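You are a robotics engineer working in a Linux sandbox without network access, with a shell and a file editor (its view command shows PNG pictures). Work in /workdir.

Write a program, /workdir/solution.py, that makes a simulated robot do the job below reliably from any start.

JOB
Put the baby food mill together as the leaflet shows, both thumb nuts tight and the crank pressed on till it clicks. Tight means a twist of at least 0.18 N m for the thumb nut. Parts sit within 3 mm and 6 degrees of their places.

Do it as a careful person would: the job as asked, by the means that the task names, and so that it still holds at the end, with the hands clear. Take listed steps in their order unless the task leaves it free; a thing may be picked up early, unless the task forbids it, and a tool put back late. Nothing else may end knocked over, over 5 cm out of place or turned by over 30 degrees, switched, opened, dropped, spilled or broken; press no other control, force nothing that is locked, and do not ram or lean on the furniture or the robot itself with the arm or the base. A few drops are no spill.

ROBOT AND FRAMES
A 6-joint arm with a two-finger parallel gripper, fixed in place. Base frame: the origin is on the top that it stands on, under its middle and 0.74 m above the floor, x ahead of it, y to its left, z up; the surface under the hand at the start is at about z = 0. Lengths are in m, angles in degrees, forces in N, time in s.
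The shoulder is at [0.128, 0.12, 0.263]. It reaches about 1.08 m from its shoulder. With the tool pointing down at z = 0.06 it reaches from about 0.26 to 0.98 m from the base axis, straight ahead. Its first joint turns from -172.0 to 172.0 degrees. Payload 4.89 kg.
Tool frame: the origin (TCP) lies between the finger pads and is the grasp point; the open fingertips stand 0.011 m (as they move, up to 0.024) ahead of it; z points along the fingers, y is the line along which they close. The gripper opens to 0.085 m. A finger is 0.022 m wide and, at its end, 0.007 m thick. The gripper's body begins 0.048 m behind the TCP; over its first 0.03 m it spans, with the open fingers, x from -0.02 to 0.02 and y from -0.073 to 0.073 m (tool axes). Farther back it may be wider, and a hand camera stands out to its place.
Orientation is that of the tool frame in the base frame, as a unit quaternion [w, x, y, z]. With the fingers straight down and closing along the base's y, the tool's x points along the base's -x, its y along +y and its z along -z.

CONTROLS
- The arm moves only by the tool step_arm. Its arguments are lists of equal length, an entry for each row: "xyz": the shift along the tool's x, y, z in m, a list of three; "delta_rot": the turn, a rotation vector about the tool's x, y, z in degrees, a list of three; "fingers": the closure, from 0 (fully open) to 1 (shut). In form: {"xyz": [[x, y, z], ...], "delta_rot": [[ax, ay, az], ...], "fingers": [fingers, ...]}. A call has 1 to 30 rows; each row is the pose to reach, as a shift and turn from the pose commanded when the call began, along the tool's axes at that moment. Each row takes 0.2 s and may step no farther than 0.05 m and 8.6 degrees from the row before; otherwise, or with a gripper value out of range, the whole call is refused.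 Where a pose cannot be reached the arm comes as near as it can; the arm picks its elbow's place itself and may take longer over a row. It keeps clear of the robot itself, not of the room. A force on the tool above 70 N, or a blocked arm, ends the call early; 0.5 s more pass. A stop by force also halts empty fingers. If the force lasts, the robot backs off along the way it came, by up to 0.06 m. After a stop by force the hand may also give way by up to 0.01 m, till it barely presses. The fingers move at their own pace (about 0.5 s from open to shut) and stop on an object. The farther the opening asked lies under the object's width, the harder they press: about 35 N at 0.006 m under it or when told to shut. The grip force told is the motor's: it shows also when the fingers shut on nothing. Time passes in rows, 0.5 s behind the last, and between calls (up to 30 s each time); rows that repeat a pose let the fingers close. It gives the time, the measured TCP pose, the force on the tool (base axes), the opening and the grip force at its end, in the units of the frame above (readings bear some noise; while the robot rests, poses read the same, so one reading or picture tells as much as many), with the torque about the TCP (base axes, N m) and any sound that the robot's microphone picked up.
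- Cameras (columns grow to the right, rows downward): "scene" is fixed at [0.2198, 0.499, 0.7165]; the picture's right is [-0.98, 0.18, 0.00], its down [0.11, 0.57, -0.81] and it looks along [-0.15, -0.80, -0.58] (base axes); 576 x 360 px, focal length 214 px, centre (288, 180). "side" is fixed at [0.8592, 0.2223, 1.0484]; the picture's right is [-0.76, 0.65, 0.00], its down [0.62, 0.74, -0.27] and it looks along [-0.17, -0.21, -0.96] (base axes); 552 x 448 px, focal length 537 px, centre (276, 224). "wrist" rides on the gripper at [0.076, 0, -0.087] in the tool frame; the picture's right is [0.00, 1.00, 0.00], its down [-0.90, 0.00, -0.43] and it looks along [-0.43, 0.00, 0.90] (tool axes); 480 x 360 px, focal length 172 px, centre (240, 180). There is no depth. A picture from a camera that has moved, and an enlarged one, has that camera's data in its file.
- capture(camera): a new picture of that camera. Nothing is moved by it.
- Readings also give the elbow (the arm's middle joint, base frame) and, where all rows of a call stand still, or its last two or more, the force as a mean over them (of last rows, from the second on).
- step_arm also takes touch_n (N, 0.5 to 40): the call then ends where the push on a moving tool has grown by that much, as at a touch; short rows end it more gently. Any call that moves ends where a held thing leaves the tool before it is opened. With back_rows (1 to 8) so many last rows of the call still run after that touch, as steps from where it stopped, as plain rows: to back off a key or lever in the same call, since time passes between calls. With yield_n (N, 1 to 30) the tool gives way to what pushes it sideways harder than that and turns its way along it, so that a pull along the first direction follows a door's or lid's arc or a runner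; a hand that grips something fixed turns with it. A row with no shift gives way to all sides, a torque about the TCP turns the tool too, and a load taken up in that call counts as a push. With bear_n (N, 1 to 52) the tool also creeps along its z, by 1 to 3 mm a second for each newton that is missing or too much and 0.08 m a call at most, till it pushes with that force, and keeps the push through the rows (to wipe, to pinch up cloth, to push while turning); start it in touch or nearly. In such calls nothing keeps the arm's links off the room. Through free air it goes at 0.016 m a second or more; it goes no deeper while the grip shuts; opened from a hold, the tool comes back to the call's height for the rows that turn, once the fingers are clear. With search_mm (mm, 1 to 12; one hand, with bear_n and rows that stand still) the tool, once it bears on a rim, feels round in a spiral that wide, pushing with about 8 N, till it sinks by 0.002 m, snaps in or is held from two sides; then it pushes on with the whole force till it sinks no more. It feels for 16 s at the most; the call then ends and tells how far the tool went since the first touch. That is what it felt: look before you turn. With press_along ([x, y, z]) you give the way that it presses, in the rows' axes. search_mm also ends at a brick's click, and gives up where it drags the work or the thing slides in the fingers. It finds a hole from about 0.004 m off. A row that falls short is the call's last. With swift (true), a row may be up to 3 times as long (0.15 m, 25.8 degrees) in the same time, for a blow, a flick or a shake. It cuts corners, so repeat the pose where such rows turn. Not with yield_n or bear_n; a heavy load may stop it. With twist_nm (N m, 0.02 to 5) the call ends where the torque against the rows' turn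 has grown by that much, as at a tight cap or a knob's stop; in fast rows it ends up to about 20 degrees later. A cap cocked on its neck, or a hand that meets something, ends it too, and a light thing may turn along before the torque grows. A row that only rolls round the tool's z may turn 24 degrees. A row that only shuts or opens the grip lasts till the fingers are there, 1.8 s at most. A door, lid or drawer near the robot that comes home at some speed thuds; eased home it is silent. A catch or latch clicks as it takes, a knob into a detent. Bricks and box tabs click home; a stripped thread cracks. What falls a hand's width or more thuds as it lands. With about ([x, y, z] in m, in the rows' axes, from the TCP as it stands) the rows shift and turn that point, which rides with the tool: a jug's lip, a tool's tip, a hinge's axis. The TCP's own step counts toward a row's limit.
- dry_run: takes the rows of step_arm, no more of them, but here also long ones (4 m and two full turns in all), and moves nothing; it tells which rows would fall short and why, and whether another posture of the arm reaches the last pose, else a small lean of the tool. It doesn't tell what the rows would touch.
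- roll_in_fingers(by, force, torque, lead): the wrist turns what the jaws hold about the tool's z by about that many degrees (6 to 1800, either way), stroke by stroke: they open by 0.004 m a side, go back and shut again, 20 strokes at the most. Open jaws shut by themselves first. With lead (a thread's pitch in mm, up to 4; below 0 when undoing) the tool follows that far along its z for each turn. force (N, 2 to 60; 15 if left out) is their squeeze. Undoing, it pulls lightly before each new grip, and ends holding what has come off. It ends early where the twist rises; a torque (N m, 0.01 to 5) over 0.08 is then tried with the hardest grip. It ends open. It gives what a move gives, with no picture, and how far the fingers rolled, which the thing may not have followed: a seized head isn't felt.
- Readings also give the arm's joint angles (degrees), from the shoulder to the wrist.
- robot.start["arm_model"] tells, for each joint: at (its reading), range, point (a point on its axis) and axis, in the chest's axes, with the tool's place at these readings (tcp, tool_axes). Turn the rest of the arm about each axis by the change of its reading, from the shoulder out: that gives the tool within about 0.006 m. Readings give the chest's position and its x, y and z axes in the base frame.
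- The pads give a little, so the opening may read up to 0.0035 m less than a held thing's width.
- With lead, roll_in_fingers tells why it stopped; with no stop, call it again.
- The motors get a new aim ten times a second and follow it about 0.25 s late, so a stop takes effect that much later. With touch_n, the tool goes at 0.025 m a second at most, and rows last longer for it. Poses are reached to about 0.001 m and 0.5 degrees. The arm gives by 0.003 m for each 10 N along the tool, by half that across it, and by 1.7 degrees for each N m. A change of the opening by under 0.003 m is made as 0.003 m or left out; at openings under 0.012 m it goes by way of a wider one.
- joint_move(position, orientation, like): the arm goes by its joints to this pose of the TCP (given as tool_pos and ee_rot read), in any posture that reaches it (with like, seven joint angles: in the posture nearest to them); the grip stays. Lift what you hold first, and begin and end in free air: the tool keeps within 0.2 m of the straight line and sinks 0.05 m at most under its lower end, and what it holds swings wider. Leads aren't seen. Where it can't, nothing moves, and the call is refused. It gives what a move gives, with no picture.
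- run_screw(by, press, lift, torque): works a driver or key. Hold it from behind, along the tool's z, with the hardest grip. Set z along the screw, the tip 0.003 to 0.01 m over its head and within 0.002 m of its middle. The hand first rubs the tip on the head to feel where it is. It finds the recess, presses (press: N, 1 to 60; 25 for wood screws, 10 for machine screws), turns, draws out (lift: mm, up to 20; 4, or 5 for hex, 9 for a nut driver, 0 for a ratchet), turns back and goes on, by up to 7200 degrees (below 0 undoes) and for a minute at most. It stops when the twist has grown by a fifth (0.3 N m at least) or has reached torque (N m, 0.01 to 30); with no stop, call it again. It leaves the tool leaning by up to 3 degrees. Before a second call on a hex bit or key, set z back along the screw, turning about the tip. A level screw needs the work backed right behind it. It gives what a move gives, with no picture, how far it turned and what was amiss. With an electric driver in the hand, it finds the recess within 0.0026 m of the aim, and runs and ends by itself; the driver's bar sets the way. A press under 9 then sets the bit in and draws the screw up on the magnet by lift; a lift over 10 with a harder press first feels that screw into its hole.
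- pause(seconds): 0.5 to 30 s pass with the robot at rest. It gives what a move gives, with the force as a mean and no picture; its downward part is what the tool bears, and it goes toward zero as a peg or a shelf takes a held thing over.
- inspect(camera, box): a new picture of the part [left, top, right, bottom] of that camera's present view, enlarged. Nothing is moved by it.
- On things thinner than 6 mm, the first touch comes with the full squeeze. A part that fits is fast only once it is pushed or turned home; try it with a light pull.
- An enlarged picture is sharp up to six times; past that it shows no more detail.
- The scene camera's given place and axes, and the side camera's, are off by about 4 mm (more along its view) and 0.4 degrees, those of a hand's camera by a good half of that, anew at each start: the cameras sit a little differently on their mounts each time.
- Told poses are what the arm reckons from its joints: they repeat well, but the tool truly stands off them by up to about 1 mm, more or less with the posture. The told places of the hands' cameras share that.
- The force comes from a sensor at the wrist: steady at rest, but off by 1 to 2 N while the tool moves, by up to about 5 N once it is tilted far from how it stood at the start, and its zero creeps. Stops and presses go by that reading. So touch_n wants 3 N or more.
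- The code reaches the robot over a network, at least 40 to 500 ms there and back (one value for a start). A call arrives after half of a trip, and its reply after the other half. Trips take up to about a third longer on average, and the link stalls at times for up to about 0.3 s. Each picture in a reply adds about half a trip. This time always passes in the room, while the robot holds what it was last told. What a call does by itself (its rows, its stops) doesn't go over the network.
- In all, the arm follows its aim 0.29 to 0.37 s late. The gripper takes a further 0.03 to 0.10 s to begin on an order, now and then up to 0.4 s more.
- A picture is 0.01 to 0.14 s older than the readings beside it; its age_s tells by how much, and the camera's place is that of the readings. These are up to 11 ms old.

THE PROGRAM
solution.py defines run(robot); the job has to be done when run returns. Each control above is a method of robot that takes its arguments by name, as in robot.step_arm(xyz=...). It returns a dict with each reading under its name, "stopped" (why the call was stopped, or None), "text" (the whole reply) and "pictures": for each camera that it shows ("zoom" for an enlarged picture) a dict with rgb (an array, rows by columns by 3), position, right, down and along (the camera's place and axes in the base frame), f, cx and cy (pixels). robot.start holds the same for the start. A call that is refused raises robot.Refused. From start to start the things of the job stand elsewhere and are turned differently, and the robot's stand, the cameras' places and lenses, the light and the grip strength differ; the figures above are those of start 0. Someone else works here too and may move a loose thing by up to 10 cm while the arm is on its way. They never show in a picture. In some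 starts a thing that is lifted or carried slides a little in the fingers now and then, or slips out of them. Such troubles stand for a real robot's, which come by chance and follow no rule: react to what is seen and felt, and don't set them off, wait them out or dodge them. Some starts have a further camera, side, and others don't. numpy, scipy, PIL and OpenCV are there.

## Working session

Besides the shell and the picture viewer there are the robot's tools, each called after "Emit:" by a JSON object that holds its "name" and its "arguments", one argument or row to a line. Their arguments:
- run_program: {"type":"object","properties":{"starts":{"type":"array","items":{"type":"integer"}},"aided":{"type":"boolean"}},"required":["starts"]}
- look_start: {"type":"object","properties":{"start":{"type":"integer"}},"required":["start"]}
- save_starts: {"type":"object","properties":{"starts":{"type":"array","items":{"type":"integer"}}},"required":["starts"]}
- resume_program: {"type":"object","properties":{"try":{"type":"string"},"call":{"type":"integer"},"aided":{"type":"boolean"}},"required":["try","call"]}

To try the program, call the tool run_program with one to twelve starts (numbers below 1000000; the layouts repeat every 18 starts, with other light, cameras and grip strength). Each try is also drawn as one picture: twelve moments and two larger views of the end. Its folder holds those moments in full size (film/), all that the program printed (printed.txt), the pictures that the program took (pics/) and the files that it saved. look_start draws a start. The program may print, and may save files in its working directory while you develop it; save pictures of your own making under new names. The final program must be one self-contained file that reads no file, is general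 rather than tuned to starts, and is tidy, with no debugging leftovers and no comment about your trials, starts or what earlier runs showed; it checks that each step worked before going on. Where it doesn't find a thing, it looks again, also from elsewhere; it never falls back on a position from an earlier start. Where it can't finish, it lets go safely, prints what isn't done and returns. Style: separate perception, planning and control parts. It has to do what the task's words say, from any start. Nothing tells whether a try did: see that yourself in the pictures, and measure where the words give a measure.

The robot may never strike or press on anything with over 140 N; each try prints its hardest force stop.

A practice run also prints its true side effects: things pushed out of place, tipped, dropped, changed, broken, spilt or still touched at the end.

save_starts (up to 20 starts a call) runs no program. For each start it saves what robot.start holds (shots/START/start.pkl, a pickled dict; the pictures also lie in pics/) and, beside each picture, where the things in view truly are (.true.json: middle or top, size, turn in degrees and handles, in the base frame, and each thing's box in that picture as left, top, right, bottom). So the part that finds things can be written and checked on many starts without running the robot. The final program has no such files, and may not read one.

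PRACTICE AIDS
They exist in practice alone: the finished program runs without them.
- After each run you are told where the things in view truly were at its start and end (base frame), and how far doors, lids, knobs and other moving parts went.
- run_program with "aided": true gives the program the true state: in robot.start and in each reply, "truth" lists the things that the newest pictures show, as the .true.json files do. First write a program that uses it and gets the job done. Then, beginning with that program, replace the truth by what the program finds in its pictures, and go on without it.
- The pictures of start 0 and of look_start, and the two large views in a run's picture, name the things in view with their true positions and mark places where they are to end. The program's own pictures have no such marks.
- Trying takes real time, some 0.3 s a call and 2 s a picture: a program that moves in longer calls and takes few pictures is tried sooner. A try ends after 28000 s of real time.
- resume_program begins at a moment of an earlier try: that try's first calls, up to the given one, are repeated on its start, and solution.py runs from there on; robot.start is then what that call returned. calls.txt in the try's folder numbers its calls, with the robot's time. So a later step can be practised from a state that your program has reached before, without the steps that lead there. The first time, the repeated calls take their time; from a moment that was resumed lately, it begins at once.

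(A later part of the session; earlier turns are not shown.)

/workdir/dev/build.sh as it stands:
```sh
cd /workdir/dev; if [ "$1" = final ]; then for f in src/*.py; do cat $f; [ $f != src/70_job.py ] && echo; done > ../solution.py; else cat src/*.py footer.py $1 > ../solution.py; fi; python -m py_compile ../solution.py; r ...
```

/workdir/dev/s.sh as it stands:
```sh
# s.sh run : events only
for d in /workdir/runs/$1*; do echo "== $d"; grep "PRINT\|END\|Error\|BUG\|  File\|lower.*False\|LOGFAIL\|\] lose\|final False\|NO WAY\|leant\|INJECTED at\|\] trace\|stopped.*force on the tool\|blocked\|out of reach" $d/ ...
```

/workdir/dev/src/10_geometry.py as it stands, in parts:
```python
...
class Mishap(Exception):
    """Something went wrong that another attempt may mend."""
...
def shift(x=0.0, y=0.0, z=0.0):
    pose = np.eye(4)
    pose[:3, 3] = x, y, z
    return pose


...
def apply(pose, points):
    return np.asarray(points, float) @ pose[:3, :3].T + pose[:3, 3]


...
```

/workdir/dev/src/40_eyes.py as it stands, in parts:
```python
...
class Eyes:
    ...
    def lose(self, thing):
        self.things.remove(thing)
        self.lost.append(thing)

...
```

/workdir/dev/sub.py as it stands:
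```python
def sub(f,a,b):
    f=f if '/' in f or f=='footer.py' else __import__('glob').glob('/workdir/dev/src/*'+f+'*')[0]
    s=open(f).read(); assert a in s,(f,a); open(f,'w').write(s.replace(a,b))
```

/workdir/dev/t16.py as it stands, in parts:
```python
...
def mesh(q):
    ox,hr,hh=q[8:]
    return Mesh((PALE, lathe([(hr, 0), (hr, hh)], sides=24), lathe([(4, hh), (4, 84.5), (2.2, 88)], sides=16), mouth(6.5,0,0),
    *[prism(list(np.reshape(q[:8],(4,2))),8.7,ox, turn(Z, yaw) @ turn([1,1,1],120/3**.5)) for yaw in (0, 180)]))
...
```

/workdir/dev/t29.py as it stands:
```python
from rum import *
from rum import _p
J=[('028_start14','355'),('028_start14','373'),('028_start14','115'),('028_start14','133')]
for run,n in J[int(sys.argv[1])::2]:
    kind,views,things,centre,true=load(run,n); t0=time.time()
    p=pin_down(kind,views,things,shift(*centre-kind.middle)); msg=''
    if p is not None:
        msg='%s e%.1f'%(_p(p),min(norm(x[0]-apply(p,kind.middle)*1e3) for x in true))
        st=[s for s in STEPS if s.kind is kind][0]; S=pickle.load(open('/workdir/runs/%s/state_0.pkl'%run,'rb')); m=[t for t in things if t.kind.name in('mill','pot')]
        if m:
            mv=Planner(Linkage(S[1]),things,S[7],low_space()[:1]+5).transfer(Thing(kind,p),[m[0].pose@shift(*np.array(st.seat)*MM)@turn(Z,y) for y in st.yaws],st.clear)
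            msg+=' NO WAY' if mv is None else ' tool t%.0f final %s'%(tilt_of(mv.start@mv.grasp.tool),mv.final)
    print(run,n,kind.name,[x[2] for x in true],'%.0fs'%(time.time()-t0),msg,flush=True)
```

```bash
cd /workdir/dev; ls ../runs/029_start45 ../runs/029_start45/film | head -50 | tr '\n' ' '
```

```text
../runs/029_start45: calls.pkl calls.txt film film.png fits log.txt pics printed.txt solution.py state_0.pkl state_1.pkl state_2.pkl state_3.pkl state_4.pkl state_5.pkl state_6.pkl state_7.pkl  ../runs/029_start45/film: 00_0s.png 01_26s.png 02_66s.png 03_89s.png 04_131s.png 05_165s.png 06_233s.png 07_288s.png 08_407s.png 09_610s.png 10_839s.png 11_902s.png 
```

View /workdir/runs/029_start48/film.png

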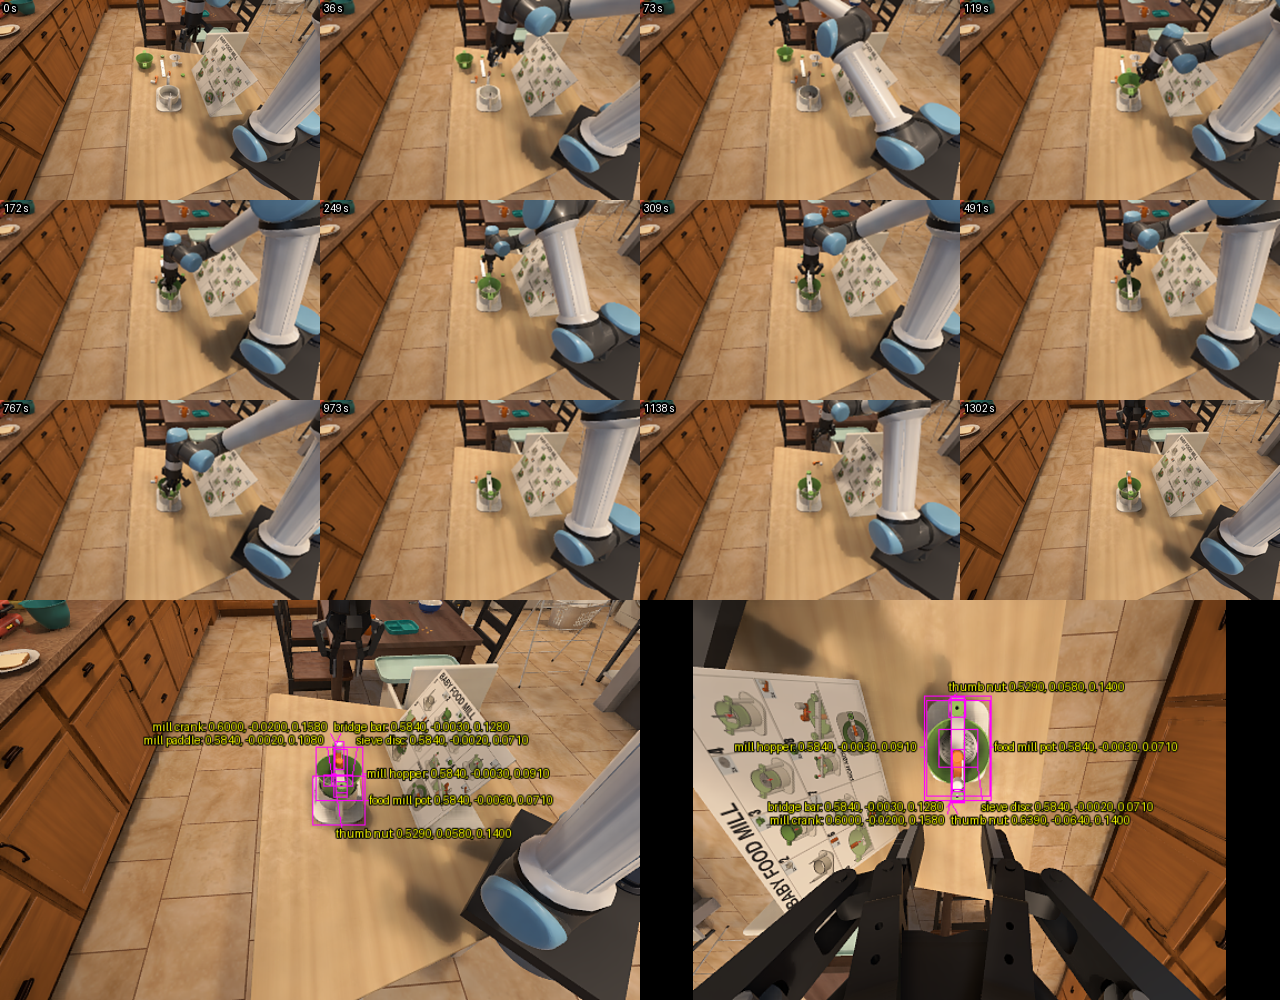

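```bash
cd /workdir/dev; sh build.sh
```

```text
(no output)
```

Emit:
{"name": "run_program", "arguments": {
  "starts": [102,106,110,112,120,124,133,147,155,169,183,200]
}}

```text
start 102: the program ran to its end; ended at 294 s after 198 calls; force stops 0; side effects: none; picture: runs/030_start102/film.png
truly, at the start (base frame, m): food mill pot middle [0.585, -0.003, 0.071], turned 132.0 degrees; mill hopper middle [0.935, -0.156, 0.033], turned 135.0 degrees; sieve disc middle [0.826, -0.389, 0.009], turned -129.0 degrees; mill paddle middle [0.754, -0.316, 0.044], turned 52.0 degrees; pressure sleeve middle [0.724, -0.186, 0.015], turned -145.0 degrees; bridge bar middle [0.806, -0.212, 0.004], turned 135.0 degrees; thumb nut middle [0.644, -0.239, 0.008], turned 171.0 degrees; thumb nut middle [0.901, -0.32, 0.008], turned 116.0 degrees; mill crank middle [0.764, -0.072, 0.011], turned 120.0 degrees
truly, at the end (base frame, m): food mill pot middle [0.585, -0.003, 0.071], turned 132.0 degrees; mill hopper middle [0.585, -0.003, 0.092], turned 132.0 degrees; sieve disc middle [0.585, -0.004, 0.071], turned -127.0 degrees; mill paddle middle [0.585, -0.004, 0.108], turned 131.0 degrees; pressure sleeve middle [0.585, -0.004, 0.109], turned 160.0 degrees; bridge bar middle [0.738, -0.233, 0.004], turned 136.0 degrees; thumb nut middle [0.869, -0.184, 0.008], turned 142.0 degrees; thumb nut middle [0.901, -0.32, 0.008], turned 116.0 degrees; mill crank middle [0.764, -0.072, 0.011], turned 120.0 degrees
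bridge bar on the studs: the bridge bar is not where it was
bridge bar on the studs: there is no way to take the bridge bar
bridge bar on the studs: there is no way to take the bridge bar
bridge bar on the studs: there is no way to take the bridge bar
bridge bar on the studs: there is no way to take the bridge bar
bridge bar on the studs: there is no way to take the bridge bar
bridge bar on the studs: there is no way to take the bridge bar
bridge bar on the studs: there is no way to take the bridge bar
bridge bar on the studs: there is no way to take the bridge bar
bridge bar on the studs: there is no way to take the bridge bar
bridge bar on the studs: there is no way to take the bridge bar
bridge bar on the studs: there is no way to take the bridge bar
Not done: bridge bar on the studs, first thumb nut tight, second thumb nut tight, crank pressed on

start 106: the program ran to its end; ended at 971 s after 363 calls; force stops 0; side effects: none; picture: runs/030_start106/film.png
truly, at the start (base frame, m): food mill pot middle [0.638, 0.066, 0.071], turned 69.0 degrees; mill hopper middle [0.963, -0.132, 0.033], turned 127.0 degrees; sieve disc middle [0.858, -0.34, 0.009], turned -89.0 degrees; mill paddle middle [0.74, -0.263, 0.044], turned 41.0 degrees; pressure sleeve middle [0.751, -0.149, 0.015], turned -86.0 degrees; bridge bar middle [0.841, -0.177, 0.004], turned 135.0 degrees; thumb nut middle [0.705, -0.125, 0.008], turned -57.0 degrees; thumb nut middle [0.951, -0.283, 0.008], turned -53.0 degrees; mill crank middle [0.812, -0.049, 0.011], turned -99.0 degrees; food mill leaflet middle [0.434, -0.123, 0.133], turned 132.0 degrees
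truly, at the end (base frame, m): food mill pot middle [0.636, 0.066, 0.071], turned 70.0 degrees; mill hopper middle [0.637, 0.065, 0.091], turned -110.0 degrees; sieve disc middle [0.637, 0.065, 0.071], turned 9.0 degrees; mill paddle middle [0.637, 0.065, 0.108], turned 69.0 degrees; pressure sleeve middle [0.637, 0.064, 0.109], turned -110.0 degrees; bridge bar middle [0.637, 0.065, 0.128], turned -110.0 degrees; thumb nut middle [0.664, 0.143, 0.14], turned 24.0 degrees; thumb nut middle [0.608, -0.011, 0.14], turned 44.0 degrees; mill crank middle [0.645, 0.087, 0.158], turned 70.0 degrees; food mill leaflet middle [0.434, -0.123, 0.133], turned 132.0 degrees
second thumb nut tight: the thumb nut is not where it was
The mill is put together.

start 110: the program ran to its end; ended at 956 s after 341 calls; force stops 0; side effects: none; picture: runs/030_start110/film.png
truly, at the start (base frame, m): food mill pot middle [0.582, 0.028, 0.071], turned 51.0 degrees; mill hopper middle [0.909, -0.158, 0.033], turned 143.0 degrees; sieve disc middle [0.852, -0.382, 0.009], turned 136.0 degrees; mill paddle middle [0.726, -0.308, 0.044], turned 33.0 degrees; pressure sleeve middle [0.687, -0.238, 0.015], turned -169.0 degrees; bridge bar middle [0.766, -0.197, 0.004], turned 136.0 degrees; thumb nut middle [0.665, -0.176, 0.008], turned 91.0 degrees; thumb nut middle [0.879, -0.305, 0.008], turned -44.0 degrees; mill crank middle [0.73, -0.038, 0.011], turned 23.0 degrees
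truly, at the end (base frame, m): food mill pot middle [0.58, 0.028, 0.071], turned 51.0 degrees; mill hopper middle [0.58, 0.028, 0.091], turned -129.0 degrees; sieve disc middle [0.581, 0.028, 0.071], turned -173.0 degrees; mill paddle middle [0.581, 0.028, 0.108], turned 50.0 degrees; pressure sleeve middle [0.581, 0.028, 0.109], turned -145.0 degrees; bridge bar middle [0.581, 0.028, 0.128], turned -129.0 degrees; thumb nut middle [0.632, 0.092, 0.14], turned 109.0 degrees; thumb nut middle [0.529, -0.036, 0.14], turned -63.0 degrees; mill crank middle [0.597, 0.047, 0.158], turned 51.0 degrees
the sieve disc caught on its way down
crank pressed on: the part slipped out of the fingers
crank pressed on: the crank is not where it was
The mill is put together.

start 112: the program ran to its end; ended at 928 s after 346 calls; force stops 0; side effects: none; picture: runs/030_start112/film.png
truly, at the start (base frame, m): food mill pot middle [0.642, 0.077, 0.071], turned -145.0 degrees; mill hopper middle [0.916, -0.117, 0.033], turned 135.0 degrees; sieve disc middle [0.791, -0.328, 0.009], turned 175.0 degrees; mill paddle middle [0.741, -0.222, 0.044], turned 39.0 degrees; pressure sleeve middle [0.829, -0.238, 0.015], turned -163.0 degrees; bridge bar middle [0.806, -0.142, 0.004], turned 135.0 degrees; thumb nut middle [0.694, -0.15, 0.008], turned 141.0 degrees; thumb nut middle [0.905, -0.251, 0.008], turned 62.0 degrees; mill crank middle [0.82, -0.004, 0.011], turned -127.0 degrees; food mill leaflet middle [0.404, -0.096, 0.133], turned 133.0 degrees
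truly, at the end (base frame, m): food mill pot middle [0.641, 0.077, 0.071], turned -145.0 degrees; mill hopper middle [0.641, 0.076, 0.091], turned -145.0 degrees; sieve disc middle [0.641, 0.076, 0.071], turned -153.0 degrees; mill paddle middle [0.641, 0.076, 0.108], turned 34.0 degrees; pressure sleeve middle [0.641, 0.076, 0.109], turned -150.0 degrees; bridge bar middle [0.641, 0.077, 0.128], turned -145.0 degrees; thumb nut middle [0.708, 0.124, 0.14], turned -166.0 degrees; thumb nut middle [0.574, 0.03, 0.14], turned 107.0 degrees; mill crank middle [0.661, 0.09, 0.158], turned 35.0 degrees; food mill leaflet middle [0.404, -0.096, 0.133], turned 133.0 degrees
the thumb nut caught on its way down
second thumb nut tight: the thumb nut is not where it was
The mill is put together.

start 120: the program ran to its end; ended at 948 s after 349 calls; force stops 0; side effects: none; picture: runs/030_start120/film.png
truly, at the start (base frame, m): food mill pot middle [0.585, -0.003, 0.071], turned 132.0 degrees; mill hopper middle [0.935, -0.156, 0.033], turned 135.0 degrees; sieve disc middle [0.826, -0.389, 0.009], turned -129.0 degrees; mill paddle middle [0.754, -0.316, 0.044], turned 52.0 degrees; pressure sleeve middle [0.724, -0.186, 0.015], turned -145.0 degrees; bridge bar middle [0.806, -0.212, 0.004], turned 135.0 degrees; thumb nut middle [0.644, -0.239, 0.008], turned 171.0 degrees; thumb nut middle [0.901, -0.32, 0.008], turned 116.0 degrees; mill crank middle [0.764, -0.072, 0.011], turned 120.0 degrees
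truly, at the end (base frame, m): food mill pot middle [0.584, -0.003, 0.071], turned 132.0 degrees; mill hopper middle [0.584, -0.002, 0.091], turned 132.0 degrees; sieve disc middle [0.585, -0.002, 0.071], turned -128.0 degrees; mill paddle middle [0.585, -0.002, 0.108], turned 130.0 degrees; pressure sleeve middle [0.585, -0.002, 0.109], turned 160.0 degrees; bridge bar middle [0.584, -0.002, 0.128], turned 132.0 degrees; thumb nut middle [0.639, -0.064, 0.14], turned 146.0 degrees; thumb nut middle [0.529, 0.058, 0.14], turned 88.0 degrees; mill crank middle [0.601, -0.02, 0.158], turned -47.0 degrees
bridge bar on the studs: the part slipped out of the fingers
The mill is put together.

start 124: the program ran to its end; ended at 859 s after 356 calls; force stops 0; side effects: none; picture: runs/030_start124/film.png
truly, at the start (base frame, m): food mill pot middle [0.638, 0.066, 0.071], turned 69.0 degrees; mill hopper middle [0.963, -0.133, 0.033], turned 127.0 degrees; sieve disc middle [0.858, -0.34, 0.009], turned -89.0 degrees; mill paddle middle [0.74, -0.263, 0.044], turned 41.0 degrees; pressure sleeve middle [0.751, -0.149, 0.015], turned -86.0 degrees; bridge bar middle [0.841, -0.177, 0.004], turned 135.0 degrees; thumb nut middle [0.705, -0.125, 0.008], turned -57.0 degrees; thumb nut middle [0.951, -0.284, 0.008], turned -53.0 degrees; mill crank middle [0.812, -0.049, 0.011], turned -99.0 degrees
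truly, at the end (base frame, m): food mill pot middle [0.636, 0.066, 0.071], turned 69.0 degrees; mill hopper middle [0.636, 0.065, 0.091], turned -111.0 degrees; sieve disc middle [0.637, 0.065, 0.071], turned 18.0 degrees; mill paddle middle [0.637, 0.065, 0.108], turned 68.0 degrees; pressure sleeve middle [0.637, 0.064, 0.109], turned -110.0 degrees; bridge bar middle [0.637, 0.066, 0.128], turned -111.0 degrees; thumb nut middle [0.665, 0.142, 0.14], turned 35.0 degrees; thumb nut middle [0.607, -0.011, 0.14], turned -29.0 degrees; mill crank middle [0.645, 0.087, 0.158], turned 69.0 degrees; food mill leaflet middle [0.434, -0.123, 0.133], turned 132.0 degrees
the thumb nut caught on its way down
The mill is put together.

start 133: the program ran to its end; ended at 879 s after 335 calls; force stops 0; side effects: none; picture: runs/030_start133/film.png
truly, at the start (base frame, m): food mill pot middle [0.588, 0.105, 0.071], turned 86.0 degrees; mill hopper middle [0.913, -0.095, 0.033], turned 135.0 degrees; sieve disc middle [0.801, -0.318, 0.009], turned -39.0 degrees; mill paddle middle [0.714, -0.22, 0.044], turned 46.0 degrees; pressure sleeve middle [0.623, -0.107, 0.015], turned 116.0 degrees; bridge bar middle [0.81, -0.149, 0.004], turned 135.0 degrees; thumb nut middle [0.691, -0.074, 0.008], turned 47.0 degrees; thumb nut middle [0.892, -0.264, 0.008], turned -46.0 degrees; mill crank middle [0.784, -0.008, 0.02], turned -136.0 degrees; food mill leaflet middle [0.369, -0.149, 0.133], turned 136.0 degrees
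truly, at the end (base frame, m): food mill pot middle [0.586, 0.105, 0.071], turned 86.0 degrees; mill hopper middle [0.585, 0.105, 0.091], turned 86.0 degrees; sieve disc middle [0.585, 0.105, 0.071], turned -45.0 degrees; mill paddle middle [0.585, 0.105, 0.108], turned 85.0 degrees; pressure sleeve middle [0.585, 0.105, 0.109], turned 129.0 degrees; bridge bar middle [0.585, 0.105, 0.128], turned -94.0 degrees; thumb nut middle [0.591, 0.187, 0.14], turned 128.0 degrees; thumb nut middle [0.58, 0.023, 0.14], turned -115.0 degrees; mill crank middle [0.584, 0.081, 0.158], turned -94.0 degrees
the sieve disc caught on its way down
second thumb nut tight: the part slipped out of the fingers
The mill is put together.

start 147: the program ran to its end; ended at 772 s after 293 calls; force stops 0; side effects: none; picture: runs/030_start147/film.png
truly, at the start (base frame, m): food mill pot middle [0.524, -0.298, 0.071], turned 106.0 degrees; mill hopper middle [0.573, -0.662, 0.033], turned 86.0 degrees; sieve disc middle [0.334, -0.755, 0.009], turned -175.0 degrees; mill paddle middle [0.332, -0.646, 0.044], turned 1.0 degrees; pressure sleeve middle [0.391, -0.589, 0.015], turned 113.0 degrees; bridge bar middle [0.47, -0.62, 0.004], turned 90.0 degrees; thumb nut middle [0.391, -0.536, 0.008], turned -76.0 degrees; thumb nut middle [0.426, -0.695, 0.008], turned -89.0 degrees; mill crank middle [0.548, -0.525, 0.02], turned 176.0 degrees; food mill leaflet middle [0.215, -0.306, 0.133], turned 84.0 degrees
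truly, at the end (base frame, m): food mill pot middle [0.524, -0.298, 0.071], turned 106.0 degrees; mill hopper middle [0.525, -0.298, 0.091], turned 106.0 degrees; sieve disc middle [0.525, -0.298, 0.071], turned -76.0 degrees; mill paddle middle [0.525, -0.299, 0.108], turned 105.0 degrees; pressure sleeve middle [0.525, -0.299, 0.109], turned 145.0 degrees; bridge bar middle [0.525, -0.298, 0.128], turned 106.0 degrees; thumb nut middle [0.547, -0.376, 0.14], turned -97.0 degrees; thumb nut middle [0.501, -0.219, 0.14], turned -102.0 degrees; mill crank middle [0.518, -0.275, 0.158], turned 106.0 degrees
The mill is put together.

start 155: the program ran to its end; ended at 814 s after 304 calls; force stops 0; side effects: none; picture: runs/030_start155/film.png
truly, at the start (base frame, m): food mill pot middle [0.646, -0.07, 0.071], turned -140.0 degrees; mill hopper middle [0.911, -0.23, 0.033], turned -37.0 degrees; sieve disc middle [0.83, -0.475, 0.009], turned -111.0 degrees; mill paddle middle [0.774, -0.366, 0.044], turned 25.0 degrees; pressure sleeve middle [0.705, -0.299, 0.015], turned -60.0 degrees; bridge bar middle [0.61, -0.29, 0.004], turned 136.0 degrees; thumb nut middle [0.674, -0.225, 0.008], turned 136.0 degrees; thumb nut middle [0.908, -0.389, 0.008], turned -35.0 degrees; mill crank middle [0.752, -0.183, 0.02], turned -145.0 degrees; food mill leaflet middle [0.443, -0.351, 0.133], turned 127.0 degrees
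truly, at the end (base frame, m): food mill pot middle [0.644, -0.069, 0.071], turned -141.0 degrees; mill hopper middle [0.644, -0.069, 0.091], turned 38.0 degrees; sieve disc middle [0.645, -0.069, 0.071], turned -74.0 degrees; mill paddle middle [0.645, -0.069, 0.108], turned 37.0 degrees; pressure sleeve middle [0.645, -0.069, 0.109], turned -35.0 degrees; bridge bar middle [0.645, -0.069, 0.128], turned -141.0 degrees; thumb nut middle [0.708, -0.017, 0.14], turned 156.0 degrees; thumb nut middle [0.58, -0.12, 0.14], turned -48.0 degrees; mill crank middle [0.626, -0.084, 0.158], turned -141.0 degrees
The mill is put together.

start 169: the program ran to its end; ended at 915 s after 323 calls; force stops 0; side effects: none; picture: runs/030_start169/film.png
truly, at the start (base frame, m): food mill pot middle [0.588, 0.105, 0.071], turned 86.0 degrees; mill hopper middle [0.913, -0.095, 0.033], turned 135.0 degrees; sieve disc middle [0.801, -0.318, 0.009], turned -39.0 degrees; mill paddle middle [0.714, -0.22, 0.044], turned 46.0 degrees; pressure sleeve middle [0.623, -0.107, 0.015], turned 116.0 degrees; bridge bar middle [0.81, -0.149, 0.004], turned 135.0 degrees; thumb nut middle [0.691, -0.074, 0.008], turned 47.0 degrees; thumb nut middle [0.892, -0.264, 0.008], turned -46.0 degrees; mill crank middle [0.784, -0.008, 0.02], turned -136.0 degrees; food mill leaflet middle [0.369, -0.149, 0.133], turned 136.0 degrees
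truly, at the end (base frame, m): food mill pot middle [0.587, 0.105, 0.071], turned 86.0 degrees; mill hopper middle [0.587, 0.106, 0.091], turned 85.0 degrees; sieve disc middle [0.588, 0.106, 0.071], turned -51.0 degrees; mill paddle middle [0.588, 0.106, 0.108], turned 84.0 degrees; pressure sleeve middle [0.588, 0.106, 0.109], turned 131.0 degrees; bridge bar middle [0.587, 0.106, 0.128], turned -94.0 degrees; thumb nut middle [0.593, 0.187, 0.14], turned 125.0 degrees; thumb nut middle [0.58, 0.024, 0.14], turned -117.0 degrees; mill crank middle [0.586, 0.082, 0.158], turned -94.0 degrees
the sieve disc caught on its way down
The mill is put together.

start 183: the program ran to its end; ended at 773 s after 302 calls; force stops 0; side effects: none; picture: runs/030_start183/film.png
truly, at the start (base frame, m): food mill pot middle [0.524, -0.298, 0.071], turned 106.0 degrees; mill hopper middle [0.573, -0.662, 0.033], turned 86.0 degrees; sieve disc middle [0.334, -0.755, 0.009], turned -175.0 degrees; mill paddle middle [0.332, -0.646, 0.044], turned 1.0 degrees; pressure sleeve middle [0.391, -0.589, 0.015], turned 113.0 degrees; bridge bar middle [0.47, -0.62, 0.004], turned 90.0 degrees; thumb nut middle [0.391, -0.536, 0.008], turned -76.0 degrees; thumb nut middle [0.426, -0.695, 0.008], turned -89.0 degrees; mill crank middle [0.548, -0.525, 0.02], turned 176.0 degrees; food mill leaflet middle [0.215, -0.306, 0.133], turned 84.0 degrees
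truly, at the end (base frame, m): food mill pot middle [0.523, -0.297, 0.071], turned 107.0 degrees; mill hopper middle [0.523, -0.297, 0.091], turned 106.0 degrees; sieve disc middle [0.524, -0.297, 0.071], turned -116.0 degrees; mill paddle middle [0.524, -0.297, 0.108], turned 105.0 degrees; pressure sleeve middle [0.524, -0.298, 0.109], turned 150.0 degrees; bridge bar middle [0.523, -0.297, 0.128], turned 106.0 degrees; thumb nut middle [0.546, -0.376, 0.14], turned -93.0 degrees; thumb nut middle [0.5, -0.219, 0.14], turned -112.0 degrees; mill crank middle [0.517, -0.274, 0.158], turned 106.0 degrees
the sieve disc caught on its way down
The mill is put together.

start 200: the program ran to its end; ended at 879 s after 323 calls; force stops 0; side effects: none; picture: runs/030_start200/film.png
truly, at the start (base frame, m): food mill pot middle [0.582, 0.028, 0.071], turned 51.0 degrees; mill hopper middle [0.909, -0.158, 0.033], turned 143.0 degrees; sieve disc middle [0.852, -0.382, 0.009], turned 136.0 degrees; mill paddle middle [0.726, -0.308, 0.044], turned 33.0 degrees; pressure sleeve middle [0.687, -0.238, 0.015], turned -169.0 degrees; bridge bar middle [0.766, -0.197, 0.004], turned 136.0 degrees; thumb nut middle [0.665, -0.176, 0.008], turned 91.0 degrees; thumb nut middle [0.879, -0.305, 0.008], turned -44.0 degrees; mill crank middle [0.73, -0.038, 0.011], turned 23.0 degrees
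truly, at the end (base frame, m): food mill pot middle [0.579, 0.031, 0.071], turned 52.0 degrees; mill hopper middle [0.579, 0.031, 0.091], turned -128.0 degrees; sieve disc middle [0.579, 0.031, 0.071], turned -162.0 degrees; mill paddle middle [0.579, 0.031, 0.108], turned 50.0 degrees; pressure sleeve middle [0.579, 0.031, 0.109], turned -148.0 degrees; bridge bar middle [0.579, 0.032, 0.128], turned -128.0 degrees; thumb nut middle [0.63, 0.095, 0.14], turned 147.0 degrees; thumb nut middle [0.529, -0.034, 0.14], turned -55.0 degrees; mill crank middle [0.594, 0.05, 0.158], turned 52.0 degrees
The mill is put together.
```

```bash
cd /workdir/dev; sed -n '/STEP 4/,$p' ../runs/030_start102/log.txt | sed 's/(.\..s cpu)//; s/array(//g; s/  */ /g; s/ d \[[^]]*\]//' | grep -v "path top\|settle\|fit_held\|guesses\|identify" | cut -c1-150 | head -32; grep "leaflet (" ../runs/030_start102/log.txt | cut -c1-90 | tail -2
```

```text
[138 200s] STEP 4 bridge bar on the studs
[142 206s] fit#57 nut (899.7 -321.0 0.0 | yaw -0.2 tilt 0.0) sup 0.96 n 81
[142 206s] transfer bridge bar t0>t0 pick (804.9 -213.1 25.7 | yaw 135.0 tilt 180.0) roll 19 str 0.812 -> (584.9 -4.3 149.3 | yaw 131.9 tilt 179.9) ro
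[144 210s] fit#58 bar (805.7 -212.8 -0.5 | yaw -44.9 tilt 0.0) sup 1.00 n 209
[146 215s] feel left -0.5 F [ 0.6 -0.2 0.2] 
[147 215s] fit#59 bar (806.5 -212.2 -0.6 | yaw -44.4 tilt 0.0) sup 0.09 n 211
[147 215s] lose bridge bar 
[147 215s] PRINT bridge bar on the studs: the bridge bar is not where it was
[151 223s] fit#60 bar (736.7 -234.1 -0.4 | yaw 135.8 tilt 0.0) sup 0.95 n 342
[151 223s] lose bridge bar 
[157 235s] fit#61 bar (737.2 -233.7 -0.9 | yaw -44.2 tilt 1.1) sup 0.84 n 752
[157 235s] fit#62 bar (737.0 -233.9 -1.0 | yaw -44.2 tilt 1.0) sup 0.83 n 752
[157 235s] fit#63 bar (737.8 -233.1 -0.7 | yaw -44.2 tilt 7.3) sup 0.93 n 751
[157 235s] fit#64 bar (734.5 -236.5 -2.3 | yaw 135.7 tilt 20.2) sup 0.69 n 678
[157 235s] fit#65 bar (738.7 -232.0 4.8 | yaw -44.2 tilt 28.1) sup 0.65 n 756
[157 235s] fit#66 bar (728.7 -231.0 -3.2 | yaw 135.7 tilt 21.5) sup 0.54 n 667
[157 235s] fit#67 bar (731.7 -228.8 -1.0 | yaw -44.2 tilt 1.0) sup 0.65 n 743
[157 235s] fit#68 bar (721.6 -219.2 -1.0 | yaw -44.2 tilt 2.0) sup 0.60 n 753
[157 235s] fit#69 bar (752.6 -248.6 -0.9 | yaw 135.8 tilt 1.1) sup 0.63 n 748
[157 235s] fit#70 bar (722.3 -217.8 2.7 | yaw -44.2 tilt 20.0) sup 0.60 n 756
[157 235s] fit#71 bar (753.3 -247.7 2.9 | yaw 135.8 tilt 19.1) sup 0.62 n 676
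[157 235s] fit#72 bar (717.7 -209.9 -5.4 | yaw -44.3 tilt 21.3) sup 0.60 n 734
[157 235s] fit#73 bar (710.4 -208.3 -1.0 | yaw -44.2 tilt 2.3) sup 0.55 n 737
[157 235s] fit#74 bar (764.1 -260.8 -1.0 | yaw 135.8 tilt 3.8) sup 0.51 n 748
[157 235s] fit#75 bar (699.5 -197.5 -1.1 | yaw -44.1 tilt 1.2) sup 0.53 n 713
[157 235s] fit#76 bar (704.6 -207.9 -3.3 | yaw -44.1 tilt 22.7) sup 0.52 n 648
[157 235s] fit#77 bar (737.1 -233.8 7.0 | yaw 135.8 tilt 176.6) sup 0.81 n 753
[157 235s] fit#78 bar (724.7 -215.9 -1.8 | yaw 135.8 tilt 49.6) sup 0.47 n 733
[157 235s] fit#79 bar (701.3 -201.0 10.8 | yaw 135.7 tilt 157.7) sup 0.59 n 725
[157 235s] fit#80 bar (683.6 -182.9 -0.9 | yaw -44.2 tilt 6.2) sup 0.48 n 681
[157 235s] fit#81 bar (775.2 -272.5 6.1 | yaw -44.2 tilt 161.2) sup 0.41 n 716
[157 235s] fit#82 bar (678.4 -174.8 0.2 | yaw -43.5 tilt 14.2) sup 0.55 n 613
[6 6s]   fit#1 leaflet (413.1 -263.9 0.1 | yaw 137.4 tilt 0.0) d [3.23 11.26 0.20 -0.00 -0
```

```bash
cd /workdir/dev; python - <<'EOF'
from sub import sub
sub('parts','''        """The plainest pose that looks the same: the right way up, and exactly at rest if it nearly is."""''',
'''        """The plainest pose that looks the same: right way up, not in the table, and at rest if it nearly is."""''')
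sub('parts','''.max() < 0.002:
                return level
        return pose
''','''.max() < 0.0045:
                return level
        return shift(z=max(0.0, -apply(pose, self.mesh.vertices)[:, 2].min())) @ pose
''')
sub('job','''        """Move the nearest loose neighbour of a part that can be taken toward a free spot."""''',
'''        """Move a part's nearest loose neighbour toward a free spot; failing that, the part has to be seen anew."""''')
sub('job','''        raise Mishap(f"there is no way to take the {part.kind.name}")''','''        self.eyes.lose(part)
        raise Mishap(f"there is no way to take the {part.kind.name}")''')
EOF
sed -i "s/^J=.*/J=[('030_start102','157'),('023_start7','214'),('024_start7','275'),('023_start11','121'),('025_start2','380'),('028_start14','302'),('024_start12','161'),('023_start10','390')]/" t29.py; python t29.py 0 > o/a.txt 2>&1 & python t29.py 1 > o/b.txt 2>&1; wait; cat o/a.txt o/b.txt;  W=130 N=12 sh s.sh 030_start110
```

```text
Traceback (most recent call last):
  File "/workdir/dev/t29.py", line 8, in <module>
    msg='%s e%.1f'%(_p(p),min(norm(x[0]-apply(p,kind.middle)*1e3) for x in true))
                          ~~~^^^^^^^^^^^^^^^^^^^^^^^^^^^^^^^^^^^^^^^^^^^^^^^^^^^
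ValueError: min() iterable argument is empty
023_start7 214 bridge bar [0] 11s (804 -87 0 y137 t0) e72.6 tool t180 final True
023_start11 121 paddle [99] 19s (720 -250 18 y110 t99) e0.9 tool t167 final False
028_start14 302 bridge bar [6] 12s (639 96 134 y-29 t8) e0.9 tool t172 final True
023_start10 390 crank [90] 21s (899 -11 11 y-144 t90) e1.2 tool t180 final False
== /workdir/runs/030_start110
[82 134s] lower sieve disc False
[82 134s] PRINT the sieve disc caught on its way down
[263 764s] transfer crank t90>t0 pick
[271 788s] PRINT crank pressed on: the part slipped out of the fingers
[271 788s] lose crank
[276 801s] lose crank
[282 816s] trace crank FOUND mid [ 729. -143.   20.]
[284 840s] lose crank
[284 840s] PRINT crank pressed on: the crank is not where it was
[288 849s] lose crank
[294 864s] trace crank FOUND mid [766. -78.  20.]
[341 956s] PRINT The mill is put together.
```

```bash
cd /workdir/dev; sed -i 's/for x in true))/for x in true) if true else -1)/' t29.py; python t29.py 0
```

```text
030_start102 157 bridge bar [] 11s (737 -233 0 y-44 t0) e-1.0 tool t180 final True
024_start7 275 bridge bar [0] 10s (857 -101 0 y-45 t0) e0.5 tool t180 final True
025_start2 380 thumb nut [180, 0] 11s (580 -145 16 y44 t180) e0.4 tool t120 final False
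024_start12 161 sleeve [90] 13s (889 -355 10 y-148 t90) e0.7 tool t165 final False
```

```bash
cd /workdir/dev; sh build.sh
```

```text
(no output)
```

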